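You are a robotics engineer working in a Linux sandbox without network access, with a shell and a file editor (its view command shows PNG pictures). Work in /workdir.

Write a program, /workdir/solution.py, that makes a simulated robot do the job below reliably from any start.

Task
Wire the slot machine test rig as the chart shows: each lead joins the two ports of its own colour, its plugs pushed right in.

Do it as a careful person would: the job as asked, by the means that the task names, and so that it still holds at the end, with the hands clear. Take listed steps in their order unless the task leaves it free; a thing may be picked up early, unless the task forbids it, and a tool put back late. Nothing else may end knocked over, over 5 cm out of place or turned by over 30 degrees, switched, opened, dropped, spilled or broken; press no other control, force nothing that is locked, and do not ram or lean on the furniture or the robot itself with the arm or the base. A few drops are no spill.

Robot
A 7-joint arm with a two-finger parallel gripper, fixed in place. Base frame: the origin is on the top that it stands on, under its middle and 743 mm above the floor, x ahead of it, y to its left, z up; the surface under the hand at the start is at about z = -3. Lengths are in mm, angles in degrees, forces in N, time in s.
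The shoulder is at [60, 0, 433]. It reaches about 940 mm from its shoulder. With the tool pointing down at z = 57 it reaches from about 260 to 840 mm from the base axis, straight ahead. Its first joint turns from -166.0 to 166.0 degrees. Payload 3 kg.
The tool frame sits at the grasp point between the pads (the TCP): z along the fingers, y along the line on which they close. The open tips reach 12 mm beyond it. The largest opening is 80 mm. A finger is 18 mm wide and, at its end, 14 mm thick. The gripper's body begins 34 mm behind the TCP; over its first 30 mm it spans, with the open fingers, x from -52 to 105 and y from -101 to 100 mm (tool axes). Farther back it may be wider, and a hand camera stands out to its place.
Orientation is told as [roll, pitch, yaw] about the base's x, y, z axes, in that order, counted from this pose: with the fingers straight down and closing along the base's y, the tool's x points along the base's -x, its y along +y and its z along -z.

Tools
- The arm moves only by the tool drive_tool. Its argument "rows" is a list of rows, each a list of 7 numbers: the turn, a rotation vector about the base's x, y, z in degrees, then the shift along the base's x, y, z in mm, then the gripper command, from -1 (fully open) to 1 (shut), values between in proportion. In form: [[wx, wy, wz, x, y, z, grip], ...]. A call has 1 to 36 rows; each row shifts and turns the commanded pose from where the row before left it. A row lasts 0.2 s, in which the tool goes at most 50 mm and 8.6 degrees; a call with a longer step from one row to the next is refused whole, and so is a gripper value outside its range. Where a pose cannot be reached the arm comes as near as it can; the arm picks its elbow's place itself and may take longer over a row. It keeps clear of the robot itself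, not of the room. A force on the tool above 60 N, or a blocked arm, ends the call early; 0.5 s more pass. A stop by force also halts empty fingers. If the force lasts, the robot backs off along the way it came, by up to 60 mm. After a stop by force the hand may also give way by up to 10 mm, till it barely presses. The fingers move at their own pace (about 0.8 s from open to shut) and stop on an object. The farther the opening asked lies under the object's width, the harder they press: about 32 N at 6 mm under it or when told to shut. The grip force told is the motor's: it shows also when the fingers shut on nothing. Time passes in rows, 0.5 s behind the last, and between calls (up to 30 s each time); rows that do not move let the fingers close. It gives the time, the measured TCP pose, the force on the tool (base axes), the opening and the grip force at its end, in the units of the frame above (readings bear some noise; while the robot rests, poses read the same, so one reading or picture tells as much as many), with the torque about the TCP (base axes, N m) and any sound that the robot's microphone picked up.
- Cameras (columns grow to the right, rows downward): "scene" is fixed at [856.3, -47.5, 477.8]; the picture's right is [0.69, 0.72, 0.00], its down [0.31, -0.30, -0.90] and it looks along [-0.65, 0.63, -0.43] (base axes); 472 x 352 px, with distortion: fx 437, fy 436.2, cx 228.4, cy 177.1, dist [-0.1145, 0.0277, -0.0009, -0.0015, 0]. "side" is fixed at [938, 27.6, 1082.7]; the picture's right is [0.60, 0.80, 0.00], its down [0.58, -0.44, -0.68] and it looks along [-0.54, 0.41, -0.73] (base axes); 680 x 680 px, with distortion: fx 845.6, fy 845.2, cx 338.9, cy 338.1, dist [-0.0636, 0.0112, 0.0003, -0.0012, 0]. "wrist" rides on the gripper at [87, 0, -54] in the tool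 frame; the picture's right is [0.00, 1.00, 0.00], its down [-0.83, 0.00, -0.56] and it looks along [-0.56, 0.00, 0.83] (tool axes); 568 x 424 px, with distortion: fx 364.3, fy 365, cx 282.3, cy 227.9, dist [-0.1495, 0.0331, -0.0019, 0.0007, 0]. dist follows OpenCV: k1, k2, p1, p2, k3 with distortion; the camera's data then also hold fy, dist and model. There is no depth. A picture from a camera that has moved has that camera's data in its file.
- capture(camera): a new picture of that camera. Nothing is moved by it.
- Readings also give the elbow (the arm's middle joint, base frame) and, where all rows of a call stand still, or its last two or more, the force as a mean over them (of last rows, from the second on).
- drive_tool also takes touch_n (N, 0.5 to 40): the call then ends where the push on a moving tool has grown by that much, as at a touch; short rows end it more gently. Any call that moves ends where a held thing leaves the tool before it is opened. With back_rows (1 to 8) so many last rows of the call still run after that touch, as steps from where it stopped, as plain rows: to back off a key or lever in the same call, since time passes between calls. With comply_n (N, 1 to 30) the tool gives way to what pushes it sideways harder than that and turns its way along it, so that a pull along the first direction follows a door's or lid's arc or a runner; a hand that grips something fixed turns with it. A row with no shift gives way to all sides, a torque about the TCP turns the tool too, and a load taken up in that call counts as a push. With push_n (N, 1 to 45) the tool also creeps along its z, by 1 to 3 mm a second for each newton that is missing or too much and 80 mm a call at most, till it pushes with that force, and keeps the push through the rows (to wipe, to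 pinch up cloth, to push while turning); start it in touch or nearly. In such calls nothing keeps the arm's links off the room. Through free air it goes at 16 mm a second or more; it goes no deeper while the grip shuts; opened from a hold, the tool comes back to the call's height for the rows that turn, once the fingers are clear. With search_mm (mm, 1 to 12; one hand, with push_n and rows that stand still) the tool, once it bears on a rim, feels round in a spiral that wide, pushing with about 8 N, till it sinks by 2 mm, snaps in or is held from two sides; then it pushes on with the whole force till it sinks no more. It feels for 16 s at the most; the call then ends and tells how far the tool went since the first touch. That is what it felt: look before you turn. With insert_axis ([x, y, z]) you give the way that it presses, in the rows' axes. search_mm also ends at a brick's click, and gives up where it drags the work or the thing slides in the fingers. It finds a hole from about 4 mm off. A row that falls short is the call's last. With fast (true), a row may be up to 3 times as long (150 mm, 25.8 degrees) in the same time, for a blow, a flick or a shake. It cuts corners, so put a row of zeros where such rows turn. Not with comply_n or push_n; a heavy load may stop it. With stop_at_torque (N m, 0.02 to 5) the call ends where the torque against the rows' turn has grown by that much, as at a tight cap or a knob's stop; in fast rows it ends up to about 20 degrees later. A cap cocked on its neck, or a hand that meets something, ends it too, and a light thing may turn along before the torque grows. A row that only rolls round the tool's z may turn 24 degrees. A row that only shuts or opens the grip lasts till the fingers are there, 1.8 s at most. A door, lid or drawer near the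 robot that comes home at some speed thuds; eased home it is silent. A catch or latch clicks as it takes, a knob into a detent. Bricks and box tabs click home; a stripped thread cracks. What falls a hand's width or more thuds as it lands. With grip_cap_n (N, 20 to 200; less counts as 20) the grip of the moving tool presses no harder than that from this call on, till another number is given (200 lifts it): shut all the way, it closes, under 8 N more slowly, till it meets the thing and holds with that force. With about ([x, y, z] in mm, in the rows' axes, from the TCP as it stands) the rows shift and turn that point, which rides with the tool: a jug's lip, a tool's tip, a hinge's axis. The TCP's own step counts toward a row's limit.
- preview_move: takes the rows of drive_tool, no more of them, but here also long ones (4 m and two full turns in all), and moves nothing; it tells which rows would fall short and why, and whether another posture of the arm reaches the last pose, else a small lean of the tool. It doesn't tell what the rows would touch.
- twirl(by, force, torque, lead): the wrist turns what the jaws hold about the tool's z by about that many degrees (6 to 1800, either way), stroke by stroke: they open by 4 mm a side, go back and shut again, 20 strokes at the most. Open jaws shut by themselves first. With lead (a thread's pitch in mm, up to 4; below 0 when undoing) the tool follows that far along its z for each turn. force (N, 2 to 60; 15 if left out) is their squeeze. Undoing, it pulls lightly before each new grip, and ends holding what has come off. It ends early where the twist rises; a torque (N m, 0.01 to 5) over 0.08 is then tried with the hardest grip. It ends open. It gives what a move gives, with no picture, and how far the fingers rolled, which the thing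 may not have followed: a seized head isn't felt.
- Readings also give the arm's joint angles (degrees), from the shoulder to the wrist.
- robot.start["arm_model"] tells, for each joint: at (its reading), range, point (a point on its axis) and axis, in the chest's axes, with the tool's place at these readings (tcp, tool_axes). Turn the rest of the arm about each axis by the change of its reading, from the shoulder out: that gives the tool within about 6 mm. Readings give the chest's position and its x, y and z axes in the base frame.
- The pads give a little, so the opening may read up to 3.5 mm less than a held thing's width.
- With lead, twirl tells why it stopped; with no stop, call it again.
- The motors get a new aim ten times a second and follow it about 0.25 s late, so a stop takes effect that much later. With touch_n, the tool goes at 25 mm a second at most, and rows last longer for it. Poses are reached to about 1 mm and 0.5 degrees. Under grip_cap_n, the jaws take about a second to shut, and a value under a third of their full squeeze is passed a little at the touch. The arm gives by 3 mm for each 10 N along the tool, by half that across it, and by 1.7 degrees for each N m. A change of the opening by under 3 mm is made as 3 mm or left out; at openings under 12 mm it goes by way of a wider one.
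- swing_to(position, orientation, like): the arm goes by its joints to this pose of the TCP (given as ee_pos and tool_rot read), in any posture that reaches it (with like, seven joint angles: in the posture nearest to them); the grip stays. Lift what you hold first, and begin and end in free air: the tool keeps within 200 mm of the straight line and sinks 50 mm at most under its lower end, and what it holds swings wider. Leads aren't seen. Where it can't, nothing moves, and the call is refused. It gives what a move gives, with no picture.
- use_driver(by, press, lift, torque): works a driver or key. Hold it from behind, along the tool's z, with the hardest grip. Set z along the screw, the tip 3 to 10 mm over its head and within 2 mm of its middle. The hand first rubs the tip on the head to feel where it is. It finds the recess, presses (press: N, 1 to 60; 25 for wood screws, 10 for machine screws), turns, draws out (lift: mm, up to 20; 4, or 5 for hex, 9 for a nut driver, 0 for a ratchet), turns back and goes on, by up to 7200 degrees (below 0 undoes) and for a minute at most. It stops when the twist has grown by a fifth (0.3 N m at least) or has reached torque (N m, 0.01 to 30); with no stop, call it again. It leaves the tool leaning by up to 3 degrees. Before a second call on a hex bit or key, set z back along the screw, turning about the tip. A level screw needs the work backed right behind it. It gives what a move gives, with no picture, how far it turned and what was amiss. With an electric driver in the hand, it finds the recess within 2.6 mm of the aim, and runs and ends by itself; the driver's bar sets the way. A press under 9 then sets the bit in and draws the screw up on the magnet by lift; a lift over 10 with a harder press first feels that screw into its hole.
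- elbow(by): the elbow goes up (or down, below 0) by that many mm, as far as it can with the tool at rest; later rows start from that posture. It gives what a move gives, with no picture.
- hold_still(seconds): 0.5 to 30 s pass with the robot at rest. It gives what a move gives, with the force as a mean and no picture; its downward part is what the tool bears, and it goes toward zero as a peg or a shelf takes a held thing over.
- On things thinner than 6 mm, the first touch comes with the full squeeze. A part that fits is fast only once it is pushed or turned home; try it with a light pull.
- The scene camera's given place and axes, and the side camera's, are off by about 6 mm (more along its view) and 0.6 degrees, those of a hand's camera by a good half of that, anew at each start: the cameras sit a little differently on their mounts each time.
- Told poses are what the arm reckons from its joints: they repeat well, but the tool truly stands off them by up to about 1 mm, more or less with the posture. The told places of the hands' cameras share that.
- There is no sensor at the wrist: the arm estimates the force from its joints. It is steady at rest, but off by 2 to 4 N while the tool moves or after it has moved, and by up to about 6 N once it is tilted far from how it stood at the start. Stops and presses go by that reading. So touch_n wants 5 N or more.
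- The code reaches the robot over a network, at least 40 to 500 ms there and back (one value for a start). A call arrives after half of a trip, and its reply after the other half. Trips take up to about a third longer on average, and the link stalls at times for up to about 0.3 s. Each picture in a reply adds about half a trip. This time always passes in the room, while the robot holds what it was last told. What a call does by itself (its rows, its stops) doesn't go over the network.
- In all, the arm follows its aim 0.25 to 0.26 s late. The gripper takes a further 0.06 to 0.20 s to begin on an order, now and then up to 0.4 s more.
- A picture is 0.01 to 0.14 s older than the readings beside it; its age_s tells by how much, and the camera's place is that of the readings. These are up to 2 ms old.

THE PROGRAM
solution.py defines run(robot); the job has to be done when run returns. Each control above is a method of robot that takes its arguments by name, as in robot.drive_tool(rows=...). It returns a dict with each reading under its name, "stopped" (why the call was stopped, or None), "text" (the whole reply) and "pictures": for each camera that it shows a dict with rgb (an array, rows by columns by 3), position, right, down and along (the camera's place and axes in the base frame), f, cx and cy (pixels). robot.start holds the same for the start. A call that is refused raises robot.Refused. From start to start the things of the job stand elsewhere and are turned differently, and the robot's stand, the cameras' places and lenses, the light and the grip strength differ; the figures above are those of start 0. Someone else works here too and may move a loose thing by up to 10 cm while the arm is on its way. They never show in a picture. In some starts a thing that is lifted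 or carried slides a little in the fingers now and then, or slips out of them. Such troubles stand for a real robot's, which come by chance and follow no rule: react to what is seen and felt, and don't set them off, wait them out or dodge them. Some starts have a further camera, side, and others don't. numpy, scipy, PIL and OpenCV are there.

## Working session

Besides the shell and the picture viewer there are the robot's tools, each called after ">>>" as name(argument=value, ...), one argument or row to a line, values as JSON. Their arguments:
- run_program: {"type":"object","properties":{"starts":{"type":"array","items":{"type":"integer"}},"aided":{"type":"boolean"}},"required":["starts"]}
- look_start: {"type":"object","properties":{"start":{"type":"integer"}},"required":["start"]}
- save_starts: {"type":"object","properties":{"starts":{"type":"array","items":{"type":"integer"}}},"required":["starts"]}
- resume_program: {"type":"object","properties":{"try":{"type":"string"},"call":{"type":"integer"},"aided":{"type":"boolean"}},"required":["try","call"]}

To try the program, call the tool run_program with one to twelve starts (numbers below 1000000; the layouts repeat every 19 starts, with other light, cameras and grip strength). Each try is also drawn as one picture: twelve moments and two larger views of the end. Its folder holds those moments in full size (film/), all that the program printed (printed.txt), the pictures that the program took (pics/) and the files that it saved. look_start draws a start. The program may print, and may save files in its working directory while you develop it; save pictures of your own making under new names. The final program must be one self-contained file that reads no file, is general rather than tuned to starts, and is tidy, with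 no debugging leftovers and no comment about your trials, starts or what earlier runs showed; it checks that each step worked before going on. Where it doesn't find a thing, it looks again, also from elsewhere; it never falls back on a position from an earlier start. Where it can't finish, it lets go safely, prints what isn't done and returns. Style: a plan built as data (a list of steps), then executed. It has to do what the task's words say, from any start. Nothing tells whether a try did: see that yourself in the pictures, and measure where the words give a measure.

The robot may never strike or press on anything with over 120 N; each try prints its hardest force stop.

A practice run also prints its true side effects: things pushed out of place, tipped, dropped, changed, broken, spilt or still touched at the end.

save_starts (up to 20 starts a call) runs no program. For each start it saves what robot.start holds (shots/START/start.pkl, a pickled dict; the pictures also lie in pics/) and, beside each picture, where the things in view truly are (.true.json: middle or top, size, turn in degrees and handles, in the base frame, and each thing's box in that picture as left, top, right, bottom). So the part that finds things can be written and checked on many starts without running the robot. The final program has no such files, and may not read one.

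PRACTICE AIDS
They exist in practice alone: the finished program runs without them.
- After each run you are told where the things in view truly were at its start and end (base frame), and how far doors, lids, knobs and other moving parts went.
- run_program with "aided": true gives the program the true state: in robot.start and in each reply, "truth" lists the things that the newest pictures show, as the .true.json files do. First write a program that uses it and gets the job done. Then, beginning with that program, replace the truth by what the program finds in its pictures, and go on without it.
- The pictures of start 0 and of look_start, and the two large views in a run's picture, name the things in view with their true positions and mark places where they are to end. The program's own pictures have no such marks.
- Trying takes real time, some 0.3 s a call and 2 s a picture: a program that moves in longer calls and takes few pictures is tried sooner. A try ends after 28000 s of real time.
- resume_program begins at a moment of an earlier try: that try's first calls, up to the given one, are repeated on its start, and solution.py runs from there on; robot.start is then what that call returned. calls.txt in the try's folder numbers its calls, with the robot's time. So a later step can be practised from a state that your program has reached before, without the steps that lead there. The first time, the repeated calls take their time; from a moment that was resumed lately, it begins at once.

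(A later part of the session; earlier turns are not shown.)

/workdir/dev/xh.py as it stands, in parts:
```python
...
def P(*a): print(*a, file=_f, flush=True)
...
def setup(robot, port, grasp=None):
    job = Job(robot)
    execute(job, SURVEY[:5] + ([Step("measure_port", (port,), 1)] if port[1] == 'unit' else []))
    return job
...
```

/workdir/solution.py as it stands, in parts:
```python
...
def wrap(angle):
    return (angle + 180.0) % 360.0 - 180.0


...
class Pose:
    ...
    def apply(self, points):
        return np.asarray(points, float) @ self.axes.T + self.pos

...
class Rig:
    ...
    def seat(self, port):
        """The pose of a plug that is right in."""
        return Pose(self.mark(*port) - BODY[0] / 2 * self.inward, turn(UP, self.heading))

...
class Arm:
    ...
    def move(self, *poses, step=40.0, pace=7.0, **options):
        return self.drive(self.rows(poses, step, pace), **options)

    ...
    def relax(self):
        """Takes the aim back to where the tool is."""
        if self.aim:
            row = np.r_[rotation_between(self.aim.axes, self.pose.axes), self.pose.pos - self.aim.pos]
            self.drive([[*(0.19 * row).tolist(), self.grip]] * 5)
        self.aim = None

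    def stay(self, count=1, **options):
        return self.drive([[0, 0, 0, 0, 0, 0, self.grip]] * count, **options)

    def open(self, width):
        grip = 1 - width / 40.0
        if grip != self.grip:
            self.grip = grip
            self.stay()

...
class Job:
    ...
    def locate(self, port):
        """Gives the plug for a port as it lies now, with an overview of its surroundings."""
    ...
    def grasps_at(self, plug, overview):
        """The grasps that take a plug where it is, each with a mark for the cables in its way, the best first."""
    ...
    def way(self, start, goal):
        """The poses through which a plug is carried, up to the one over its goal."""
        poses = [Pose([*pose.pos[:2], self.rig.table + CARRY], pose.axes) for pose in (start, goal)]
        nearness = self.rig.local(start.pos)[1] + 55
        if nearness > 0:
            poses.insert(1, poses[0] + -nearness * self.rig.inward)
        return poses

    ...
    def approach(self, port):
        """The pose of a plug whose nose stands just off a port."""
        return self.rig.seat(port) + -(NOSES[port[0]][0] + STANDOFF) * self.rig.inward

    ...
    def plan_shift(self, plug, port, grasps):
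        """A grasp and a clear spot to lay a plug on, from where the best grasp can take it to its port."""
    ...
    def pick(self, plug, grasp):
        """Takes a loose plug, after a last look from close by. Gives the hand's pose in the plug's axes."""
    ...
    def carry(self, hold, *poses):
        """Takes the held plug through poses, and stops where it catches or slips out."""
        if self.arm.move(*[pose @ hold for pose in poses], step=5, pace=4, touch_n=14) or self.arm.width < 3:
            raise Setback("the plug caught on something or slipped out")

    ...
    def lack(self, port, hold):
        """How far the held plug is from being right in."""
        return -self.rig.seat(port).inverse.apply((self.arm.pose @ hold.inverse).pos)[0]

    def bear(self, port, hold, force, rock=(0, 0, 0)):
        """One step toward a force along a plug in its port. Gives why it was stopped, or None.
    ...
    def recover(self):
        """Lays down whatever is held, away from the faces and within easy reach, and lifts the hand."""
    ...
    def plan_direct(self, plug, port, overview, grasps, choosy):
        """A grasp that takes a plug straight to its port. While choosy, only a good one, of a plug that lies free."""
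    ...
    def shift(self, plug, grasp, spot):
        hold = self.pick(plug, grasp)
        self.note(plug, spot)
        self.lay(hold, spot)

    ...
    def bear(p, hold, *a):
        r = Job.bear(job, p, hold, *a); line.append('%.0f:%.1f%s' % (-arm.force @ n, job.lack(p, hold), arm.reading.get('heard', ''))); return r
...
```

```bash
cd /workdir && cat dev/xh.py dev/x7.py dev/x5.py dev/brief.py dev/ed.py dev/hp.py; ls runs | tail -40
```

```text
_f = open('say.txt', 'w')
def P(*a): print(*a, file=_f, flush=True)
def rv(m): return Rotation.from_matrix(m).as_rotvec(degrees=True)
def state(job, port, hold, tag):
    r = job.arm.reading; S = job.rig.seat(port); p = S.inverse @ job.arm.pose @ hold.inverse
    F = np.array(r['wrist_force']) @ S.axes; T = np.array(r['torque']) @ S.axes
    mouth = S.apply([17, 0, 0]); Tm = T + np.cross((job.arm.pose.pos - mouth) @ S.axes, F) / 1000
    P(f'{tag:7s} lack {-p.pos[0]:5.1f} tipyz', p.apply([22, 0, 0])[1:].round(1), 'rot', rv(p.axes).round(1), 'F', F.round(), 'Tm', Tm.round(2), r.get('heard', ''), (r['stopped'] or '')[8:40])
def setup(robot, port, grasp=None):
    job = Job(robot)
    execute(job, SURVEY[:5] + ([Step("measure_port", (port,), 1)] if port[1] == 'unit' else []))
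    return job
def fetch(job, port, grasp):
    if port not in job.measured: job.measure_port(port)
    plug, overview = job.locate(port)
    hold = job.pick(plug, grasp)
    job.carry(hold, *job.way(plug.pose, job.approach(port)), job.approach(port))
    return hold
def servo(job, ideal, forward, gain=0.8, extra=None):
    arm = job.arm; n = job.rig.inward; here = arm.pose
    d = ideal.pos - here.pos; d = gain * (d - (d @ n) * n) + forward * n
    w = gain * rv(ideal.axes @ here.axes.T)
    return arm.drive([[*w.tolist(), *d.tolist(), arm.grip]])
def run(robot):
    hub = ('blue', 'hub')
    job = setup(robot, hub); arm = job.arm; rig = job.rig; n = rig.inward; S = rig.seat(hub)
    def report(tag, e):
        r = robot.capture(camera='wrist'); v = View(r['pictures']['wrist'], rig.mount)
        sc, pose = fit_plug(v, 'blue', e, (0.3, 2, 3, 3, 3, 3)); d = e.inverse @ pose
        t = min([t for t in r['truth'] if 'plug' in t['name']], key=lambda t: np.linalg.norm(t['centre'] - e.pos))
        P('  ', tag, 'w', arm.width, (round(sc, 2), d.pos.round(1).tolist(), rv(d.axes).round(1).tolist()) if tag != 'hang' else '', 'true', (e.inverse.apply(t['centre']) + [1.4, 0, 0]).round(1), 'tall', t['foot_top_z'][1] - t['foot_top_z'][0], t['tilt'], round(wrap(t['yaw']+90-e.heading)))
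    line = []
    def flush(tag): P(tag, *line, 'w', arm.width); line.clear()
    def bear(p, hold, *a):
        r = Job.bear(job, p, hold, *a); line.append('%.0f:%.1f%s' % (-arm.force @ n, job.lack(p, hold), arm.reading.get('heard', ''))); return r
    try:
        plug, ov = job.locate(hub); g = job.plan_direct(plug, hub, ov, job.grasps_at(plug, ov), False)
        hold = job.pick(plug, g); job.carry(hold, *job.way(plug.pose, job.approach(hub)))
        for depth in (5.6, 6.3, 5.6):
            job.carry(hold, job.approach(hub)); arm.move(job.approach(hub) @ hold + 3 * n); arm.sounds = ''
            arm.move(S @ hold + -5 * n, step=1.5, touch_n=8)
            for f in range(8, 50, 2):
                if job.lack(hub, hold) < depth: break
                bear(hub, hold, f)
            arm.relax(); flush('in'); lack = job.lack(hub, hold); job.let_go()
            e = S + -lack * n; g = RearGrasp(-20, 0); hold = g.hold
            arm.open(g.gape); job.travel(e @ hold + HOVER * UP); report('hang', e)
            job.take(e, g); w = arm.width
            for f, rock in PULLS:
                bear(hub, hold, -min(f, 10), rock * hold.axes[:, 2])
                if job.lack(hub, hold) > 10: break
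            arm.relax(); flush('pull %.1f' % w)
            job.carry(hold, job.approach(hub), job.approach(hub) + 28 * UP); report('out', arm.pose @ hold.inverse)
        job.recover()
    except Setback as e: flush(''); P(e, arm.width, arm.reading['stopped'])


def run(robot):
    job = Job(robot)
    execute(job, SURVEY[:5] + SURVEY[7:11])
    execute(job, [Step("connect", (("blue", "unit"),), 3)])
import sys,re
# one line per step; ordinary successes are shortened
for run in sys.argv[1:]:
    print('==',run); steps=[]
    for l in open(f'/workdir/runs/{run}/say.txt'):
        if not l.startswith(' ') and not l.startswith(('overlook','recover')): steps.append([])
        if steps: steps[-1].append(l.strip())
    ok=[]; prev=None
    for s in steps:
        out=[]; npre=0
        for l in s:
            if l.startswith(('overlook','find_rig','withdraw','= port_order','recover')) or re.match(r'!! (connect|insert|transfer|pick Setback\("some|press_home)',l) and any('!!' in o for o in out): continue
            if 'TOUCH' in l and ("'touch_n': 8" in l or "'touch_n': 7" in l): continue
            if l.startswith('ref'):
                if abs(float(l.split()[1][1:]))>2 or float(l.split()[2][1:])<0.5: out[-1]+=' '+l
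                continue
            if l.startswith('pull'): l='pull %d steps max %s %s'%(len(l.split())-1,min(int(x.split(':')[0]) for x in l.split()[1:]),l.split()[-1])
            if 'preview' in l: npre+=1; continue
            if l.startswith('push'):
                m=re.findall(r'(-?\d+):(-?[\d.]+)(\w*)',l); k=[i for i,x in enumerate(m) if x[2]=='snap']
                l='push snap@%s'%(max([int(x[0]) for x in m[:k[0]+1]])) if k else 'push '+' '.join(f'{a}:{b}{c}' for a,b,c in m[::max(1,len(m)//6)]+m[-1:])+l[l.index(' ='):]
            l=re.sub(r'Setback|connect |blueP|redP|greenP|yellowP|p\([^)]*\) P','',l).replace(', ',',').replace('= plan_shift','shift')
            if l.startswith(('lay','shift [G')): l=l[:3] if l[0]=='l' else 'to'+l[l.index('P('):-1]
            out.append(l[:150])
        if npre>2: out.append(f'({npre} previews)')
        t=' | '.join(out)
        m=re.fullmatch(r'\[(\w)\w+ (\w)\w+\] \| (.*lay \| )?pick [^|]* \| hold #\d+ (\[[^]]*\]) w \S+ s(\S+) \| push snap@(\d+) \| inspect #\d+ (\S+) p\((\S+)[^|]*',t)
        m2=re.fullmatch(r'\[(\w)\w+ (\w)\w+\] \| inspect #\d+ (\S+) p\((\S+)[^|]*',t)
        if m:
            h=[float(x) for x in m[4][1:-1].split()]
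            ok.append(f"{m[1]}{m[2]}{'*'*t.count('lay')}:{m[6]}N"+(f' hold{m[4]}s{m[5]}'+''.join(re.findall(r' ref \S+ \S+',t)) if max(map(abs,h))>1 or float(m[5])<0.6 else ''))
        elif m2: ok.append(m2[4]+(f'(s{m2[3]})' if float(m2[3])<0.6 else ''))
        elif t:
            if ok: print(' ',*ok); ok=[]
            key=re.sub(r'[-\d.]+','',t)
            print('  same' if key==prev else t); prev=key
class F:
    def __init__(s,name):
        import glob
        s.p=(glob.glob(f'/workdir/src/{name}_*.py') or [name])[0]; s.s=open(s.p).read()
    def __enter__(s): return s
    def __exit__(s,t,*a):
        if t is None: open(s.p,'w').write(s.s)
    def sub(s,a,b,new):
        i=s.s.index(a); j=s.s.index(b,i) if b else len(s.s); s.s=s.s[:i]+new+s.s[j:]
    def rep(s,a,b):
        assert a in s.s,a
        s.s=s.s.replace(a,b)
import sys; sys.path.insert(0,'/workdir/dev')
from holds import *
ims=[]
for path in sys.argv[1:]:
    for rig,i,v,hand,t in holds(path):
        print(path,i,rig.local(hand.pos).round(1), t and (rig.local(t[1]).round(1), round(wrap(t[2]-rig.heading)), t[3]['tilt'], t[3]['foot_top_z']))
        ims.append(crop(v,hand.pos,130,1.5,None))
mont(ims[:12],4)
012_start9
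013_start9
014_start9
015_start9
016_start9
017_start0
017_start13
017_start2
017_start9
018_start0
018_start13
018_start2
018_start9
019_start9
020_start0
020_start13
020_start2
020_start9
021_start13
021_start2
021_start9
022_start13
022_start2
022_start9
023_start13
023_start18
023_start2
023_start6
024_start13
024_start18
024_start2
025_start1
025_start13
025_start18
025_start2
025_start3
025_start4
026_start1
026_start18
026_start2
```

```bash
cd /workdir && for r in 026_start1 026_start18 026_start2; do echo == $r; cut -c1-260 runs/$r/say.txt; done; grep -h -A12 "connect \[blue" runs/025_*/say.txt | grep push | cut -c1-150 | head -30
```

```text
== 026_start1
in 9:8.8 8:8.7 10:8.5 12:8.2 14:7.9 17:7.9 18:7.4 21:7.4 22:7.3 22:6.4 26:5.5 w 18.3
   hang w 18.3  true [-1.2 -2.9 -3.1] tall 20.0 96 7
pull 6.9 1:7.7 -4:7.7 -8:7.8 -1:12.7 w 6.9
   out w 6.9 (0.94, [0.2, -2.1, -4.6], [0.4, -5.4, -1.2]) true [ 1.1 -1.3 -4.2] tall 22.0 98 0
in 6:10.7 9:10.7 12:10.6 12:10.6 15:10.7 19:10.7 20:10.7 19:10.7 23:10.6 26:10.5 26:10.5 29:10.5 32:10.3 33:10.2 34:10.2 36:10.2 39:10.0 42:9.9 42:10.0 46:9.9 47:9.9 w 7.6
   hang w 17.6  true [ -2.1 -10.  -23.1] tall 14.0 90 -2
 w 0.0
the fingers did not close on the plug alone 0.0 None
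== 026_start18
== 026_start2
in 5:7.1 6:6.2 9:5.3 w 18.4
   hang w 18.4  true [ 0.2 -0.5  0.7] tall 15.0 89 0
pull 7.7 -5:5.6 -8:6.0 -8:6.0 -7:6.6 -1:12.9 w 7.6
   out w 7.6 (0.61, [0.3, -1.0, 0.2], [0.2, 1.4, 0.6]) true [ 0.3 -0.   0.1] tall 15.0 90 -1
in 7:7.4 9:6.7 9:6.6 11:5.6 w 7.6
   hang w 17.6  true [0.5 0.5 0.7] tall 16.0 88 -2
pull 7.7 -5:6.2 -7:6.2 -8:6.6 -8:7.4 -1:12.4 w 7.6
   out w 7.6 (0.79, [-0.2, -2.7, -2.9], [-7.7, 0.8, 0.4]) true [ 1.6 -0.7 -0.2] tall 16.0 91 0
in 5:8.0 9:7.7 10:7.6 11:6.5 12:5.9 11:3.7snap w 7.6
   hang w 18.5  true [ 2.3 -0.5 -0.3] tall 16.0 91 1
pull 7.6 -4:2.3 -8:2.5 -8:3.9 -7:4.3 -8:5.0 -7:6.0 -8:6.6 -9:7.6 -8:7.8 -9:8.3 -9:8.8 -9:9.3 -9:9.6 -10:10.7 w 4.9
 w 2.9
the plug caught on something or slipped out 2.9 None
    push 7:9.8 13:9.8 14:7.6 22:7.4 = False
    push 6:8.9 12:7.8 18:7.3 20:6.3 25:5.4 29:5.3 22:2.0snap = True
    push 7:8.2 11:7.3 16:6.8 22:5.5 25:5.0 29:5.0 33:4.9 30:0.3snap = True
    push 6:9.2 10:7.8 17:7.4 22:6.0 26:6.0 = False
    push 7:8.2 12:7.5 17:6.8 22:5.1 25:5.1 28:4.3 34:4.3 28:-0.2snap = True
    push 6:7.2 8:5.3 11:3.0 13:0.4snap 21:0.4 27:0.4 = True
    push 3:6.6 8:4.8 11:1.9 15:-0.4snap 21:-0.4 = True
    push 5:6.9 11:5.5 16:5.0 20:3.0 20:0.4snap 28:0.4 = True
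    push 7:7.1 13:7.0 15:5.1 16:1.8snap 22:1.0 = True
    push 5:7.9 11:6.7 15:5.2 21:4.2 18:0.5snap 26:0.6 = True
    push 5:9.7 11:7.6 18:7.2 22:7.2 = False
    #488 t673 [ 22.6 -26.5  39.5] F [ 2. -0.  1.] w 18.6 {'push_n': 12, 'search_mm': 3} in row 2: it sank and bears again, or is held from two sides; 
    push 7:6.8 13:6.8 17:5.8 23:5.7 20:2.7 25:1.1snap = True
    push 6:7.4 14:7.0 17:5.5 19:4.2 19:0.5snap 28:0.3 = True
    push 7:7.9 11:6.9 17:5.7 21:4.7 24:4.5 29:4.5 25:0.4snap = True
    push 6:5.9 12:5.9 16:4.4 21:4.0 24:3.5 15:-4.3snap = True
    push 7:2.1 15:2.0 17:1.3 25:0.9 25:0.0 29:-0.3 34:-0.8 = True
```

```bash
cd /workdir && tail -qn1 runs/025_start{1,2,3,4,13,18}/say.txt; cat > dev/x9.py <<'EOF'
def run(robot):
    hub = ('blue', 'hub')
    job = setup(robot, hub); arm = job.arm; rig = job.rig; n = rig.inward; S = rig.seat(hub)
    def truth():
        r = robot.capture(camera='wrist')
        t = min([t for t in r['truth'] if 'plug' in t['name']], key=lambda t: np.linalg.norm(t['centre'] - S.pos))
        p = S.inverse.apply(t['centre']) + [1.4, 0, 0]
        return p, '%s t%d y%d' % (p.round(1), t['tilt'] - 90, round(wrap(t['yaw'] + 90 - S.heading)))
    line = []
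    try:
        for _ in range(3):
            plug, ov = job.locate(hub); gs = job.grasps_at(plug, ov); g = job.plan_direct(plug, hub, ov, gs, False)
            if g: break
            job.shift(plug, *job.plan_shift(plug, hub, gs))
        hold = job.pick(plug, g); job.carry(hold, *job.way(plug.pose, job.approach(hub)))
        for depth in (5.8, 6.6, 7.3, 8.0, 8.6):
            job.carry(hold, job.approach(hub)); arm.move(job.approach(hub) @ hold + 3 * n); arm.sounds = ''
            f0 = -arm.force @ n
            while job.lack(hub, hold) > depth and -arm.force @ n < 45:
                job.bear(hub, hold, -arm.force @ n + 3); line.append('%.0f:%.1f%s' % (-arm.force @ n, job.lack(hub, hold), arm.reading.get('heard', '')))
            P('in', '%.0f' % f0, *line[:4], '..', *line[-2:]); line.clear()
            arm.relax(); arm.open(27); robot.hold_still(seconds=12); p, s = truth(); P('   hang', s)
            if p[2] < -8: break
            arm.grip = 1; arm.stay(); arm.stay()
            while job.lack(hub, hold) < 11 and len(line) < 25:
                job.bear(hub, hold, -arm.force @ n - 2); line.append('%.0f:%.1f%s' % (-arm.force @ n, job.lack(hub, hold), arm.reading.get('heard', '')))
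            arm.relax(); P('   pull', *line); line.clear()
        job.recover()
    except Setback as e: P(e, arm.width, arm.reading['stopped'])
EOF
cat src/[a-e]_*.py dev/xh.py dev/x9.py > solution.py
```

```text
cpu 54 grip 38.9
cpu 37 grip 27.8
cpu 24 grip 62.7
cpu 34 grip 28.8
cpu 30 grip 51.6
cpu 50 grip 21.7
```

>>> run_program(
  starts=[4,18,2],
  aided=true,
)

```text
start 4: the program ran to its end; ended at 229 s after 150 calls; force stops 0; side effects: none; picture: runs/027_start4/film.png
truly, at the start (base frame, mm): red lead middle [236.0, -449.0, -8.0]; red plug middle [379.0, -368.0, -2.0], turned 8.0 degrees; red plug middle [114.0, -343.0, -2.0], turned -26.0 degrees; yellow lead middle [275.0, -347.0, -6.0]; yellow plug middle [301.0, -271.0, -2.0], turned 30.0 degrees; yellow plug middle [202.0, -294.0, -2.0], turned 17.0 degrees; green lead middle [613.0, -409.0, -6.0]; green plug middle [561.0, -335.0, -2.0], turned 2.0 degrees; green plug middle [675.0, -344.0, -2.0], turned -8.0 degrees; blue lead middle [609.0, -433.0, -7.0]; blue plug middle [466.0, -363.0, -2.0], turned -32.0 degrees; blue plug middle [779.0, -352.0, -2.0], turned -2.0 degrees
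truly, at the end (base frame, mm): red lead middle [236.0, -449.0, -8.0]; red plug middle [379.0, -368.0, -2.0], turned 8.0 degrees; red plug middle [114.0, -343.0, -2.0], turned -26.0 degrees; yellow lead middle [275.0, -347.0, -6.0]; yellow plug middle [301.0, -271.0, -2.0], turned 30.0 degrees; yellow plug middle [202.0, -294.0, -2.0], turned 17.0 degrees; green lead middle [612.0, -408.0, -6.0]; green plug middle [560.0, -333.0, -2.0], turned 0.0 degrees; green plug middle [676.0, -344.0, -2.0], turned -7.0 degrees; blue lead middle [639.0, -437.0, -7.0]; blue plug middle [475.0, -355.0, -2.0], turned -7.0 degrees; blue plug middle [784.0, -352.0, -2.0], turned 13.0 degrees; wiring chart middle [572.0, 15.0, 124.0], turned -3.0 degrees

start 18: the program ran to its end; ended at 265 s after 165 calls; force stops 0; side effects: none; picture: runs/027_start18/film.png
truly, at the start (base frame, mm): red lead middle [262.0, -410.0, -4.0]; red plug middle [384.0, -346.0, 1.0], turned 23.0 degrees; red plug middle [97.0, -289.0, 1.0], turned 36.0 degrees; yellow lead middle [342.0, -442.0, 0.0]; yellow plug middle [377.0, -380.0, 2.0], turned 20.0 degrees; yellow plug middle [285.0, -365.0, 1.0], turned 8.0 degrees; green lead middle [622.0, -415.0, -3.0]; green plug middle [524.0, -386.0, 1.0], turned 39.0 degrees; green plug middle [703.0, -332.0, 1.0], turned -32.0 degrees; blue lead middle [547.0, -464.0, -4.0]; blue plug middle [503.0, -326.0, 1.0], turned -51.0 degrees; blue plug middle [729.0, -444.0, 1.0], turned -55.0 degrees; wiring chart middle [602.0, -5.0, 126.0], turned 6.0 degrees
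truly, at the end (base frame, mm): red lead middle [262.0, -410.0, -4.0]; red plug middle [384.0, -346.0, 1.0], turned 23.0 degrees; red plug middle [97.0, -289.0, 1.0], turned 36.0 degrees; yellow lead middle [342.0, -442.0, 0.0]; yellow plug middle [377.0, -380.0, 2.0], turned 20.0 degrees; yellow plug middle [285.0, -365.0, 1.0], turned 8.0 degrees; green lead middle [622.0, -415.0, -3.0]; green plug middle [524.0, -386.0, 1.0], turned 39.0 degrees; green plug middle [703.0, -332.0, 1.0], turned -32.0 degrees; blue lead middle [578.0, -465.0, -5.0]; blue plug middle [483.0, -298.0, 1.0], turned -15.0 degrees; blue plug middle [736.0, -449.0, 1.0], turned -28.0 degrees; wiring chart middle [602.0, -5.0, 126.0], turned 6.0 degrees

start 2: the program ran to its end; ended at 196 s after 138 calls; force stops 0; side effects: none; picture: runs/027_start2/film.png
truly, at the start (base frame, mm): red lead middle [341.0, -388.0, 0.0]; red plug middle [557.0, -393.0, 4.0], turned -59.0 degrees; red plug middle [132.0, -312.0, 4.0], turned 47.0 degrees; yellow lead middle [345.0, -333.0, 0.0]; yellow plug middle [396.0, -266.0, 4.0], turned 6.0 degrees; yellow plug middle [288.0, -260.0, 4.0], turned 3.0 degrees; green lead middle [631.0, -358.0, 3.0]; green plug middle [555.0, -306.0, 5.0], turned 14.0 degrees; green plug middle [699.0, -278.0, 4.0], turned -15.0 degrees; blue lead middle [668.0, -348.0, 0.0]; blue plug middle [511.0, -257.0, 4.0], turned 5.0 degrees; blue plug middle [827.0, -253.0, 4.0], turned -8.0 degrees; salami baguette middle [-81.0, -282.0, 20.0], turned 5.0 degrees
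truly, at the end (base frame, mm): red lead middle [341.0, -388.0, 0.0]; red plug middle [557.0, -393.0, 4.0], turned -59.0 degrees; red plug middle [132.0, -312.0, 4.0], turned 47.0 degrees; yellow lead middle [345.0, -333.0, 0.0]; yellow plug middle [396.0, -266.0, 4.0], turned 6.0 degrees; yellow plug middle [288.0, -260.0, 4.0], turned 3.0 degrees; green lead middle [636.0, -355.0, 3.0]; green plug middle [564.0, -296.0, 5.0], turned 12.0 degrees; green plug middle [700.0, -278.0, 4.0], turned -11.0 degrees; blue lead middle [674.0, -342.0, 0.0]; blue plug middle [534.0, -232.0, 4.0], turned -2.0 degrees; blue plug middle [827.0, -254.0, 4.0], turned -9.0 degrees; wiring chart middle [609.0, 97.0, 130.0], turned -12.0 degrees
```

```bash
cd /workdir && for r in runs/027_*; do echo == $r; cut -c1-200 $r/say.txt; done
```

```text
== runs/027_start18
in 0 -0:9.9 1:8.6 1:8.6 3:8.1 .. 11:6.7 10:5.8
   hang [-5.8  0.9 -0. ] t-1 y0
   pull -2:5.9 -2:5.9 -5:5.8 -5:5.8 -6:5.9 -7:5.9 -8:6.0 -9:6.1 -1:12.1
in -0 0:9.7 -1:9.4 0:8.7 2:8.5 .. 11:6.7 12:5.4
   hang [-5.8  0.9 -0. ] t-1 y0
   pull -2:5.1 -3:5.1 -4:5.2 -6:5.2 -7:5.2 -8:5.2 -9:5.3 -10:5.3 -11:5.3 -1:12.4
in -0 0:10.5 -1:9.1 -0:8.5 3:8.3 .. 5:7.6 6:6.8
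   hang [-6.9  1.8 -0. ] t-1 y-2
   pull -0:7.0 -2:7.0 -3:8.0 -0:9.4 -1:10.2 -1:10.7 -0:11.7
in -1 -0:9.9 0:9.5 1:8.8 4:8.1 .. 4:8.1 5:7.6
   hang [-7.9  1.7 -5. ] t10 y-3
   pull 0:7.7 -1:9.1 -2:9.0 -1:10.6 -1:10.2 -1:11.3
in -0 1:9.9 -1:9.3 1:8.3 .. -1:9.3 1:8.3
   hang [-15.2  -6.9 -23. ] t0 y-10
== runs/027_start2
in -2 -1:10.4 -1:9.9 -1:9.1 1:8.2 .. 6:6.2 7:5.5
   hang [-6.1  0.3 -0.2] t0 y0
   pull -3:5.5 -4:5.5 -6:5.5 -6:5.5 -5:6.5 -2:9.5 -2:10.5 -2:11.4
in -1 -2:9.8 -1:9.4 1:8.3 2:8.0 .. 5:6.8 7:6.5
   hang [-7.1  0.3 -0.2] t1 y0
   pull -3:5.7 -4:5.7 -0:7.5 -2:9.0 -2:8.7 -2:9.7 -2:10.2 -2:11.3
in -0 -0:9.6 -0:8.4 1:7.7 2:7.3 .. 2:7.3 3:7.0
   hang [-8.1  1.3 -7.2] t14 y-2
   pull 1:7.0 -0:7.8 -1:9.3 -1:9.2 -2:10.4 -2:10.4 -2:11.3
in -1 -1:9.9 -1:8.9 -0:7.9 .. -1:8.9 -0:7.9
   hang [-8.1  0.3 -7.2] t15 y-1
   pull -1:7.8 -1:9.5 -1:9.2 -2:10.8 -2:10.7 -2:11.7
in -2 -2:10.2 -1:8.6 -1:8.2 .. -1:8.6 -1:8.2
   hang [-11.1   4.3 -23.2] t0 y-2
== runs/027_start4
in 1 1:10.6 2:9.4 3:8.9 4:8.0 .. 7:6.2 7:5.6
   hang [-5.1  0.8 -0.7] t0 y-1
   pull -2:5.6 -3:5.7 -4:5.7 -3:5.7 2:9.0 1:8.7 1:10.5 0:11.0
in 2 1:10.2 1:9.0 2:8.5 4:7.8 .. 5:6.9 7:6.4
   hang [-5.1  0.8 -0.7] t0 y-1
   pull -2:6.4 1:8.4 1:8.3 1:9.0 1:9.6 0:10.6 1:11.7
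in -0 2:10.0 2:9.0 3:7.8 4:7.6 .. 4:7.6 5:7.1
   hang [-6.2  1.7 -5.7] t11 y-2
   pull 1:7.2 0:7.9 1:9.2 0:10.1 1:10.0 1:10.6 1:12.0
in 1 0:10.2 2:8.8 1:8.0 3:7.8 .. 1:8.0 3:7.8
   hang [-7.1  0.7 -6.7] t12 y-1
   pull 1:9.2 1:9.1 -0:9.8 0:10.8 0:10.8 1:12.3
in 0 2:10.4 2:9.2 2:8.2 .. 2:9.2 2:8.2
   hang [-7.1  0.7 -6.7] t13 y-1
   pull 2:8.4 1:9.3 0:10.3 0:10.6 0:11.5
```

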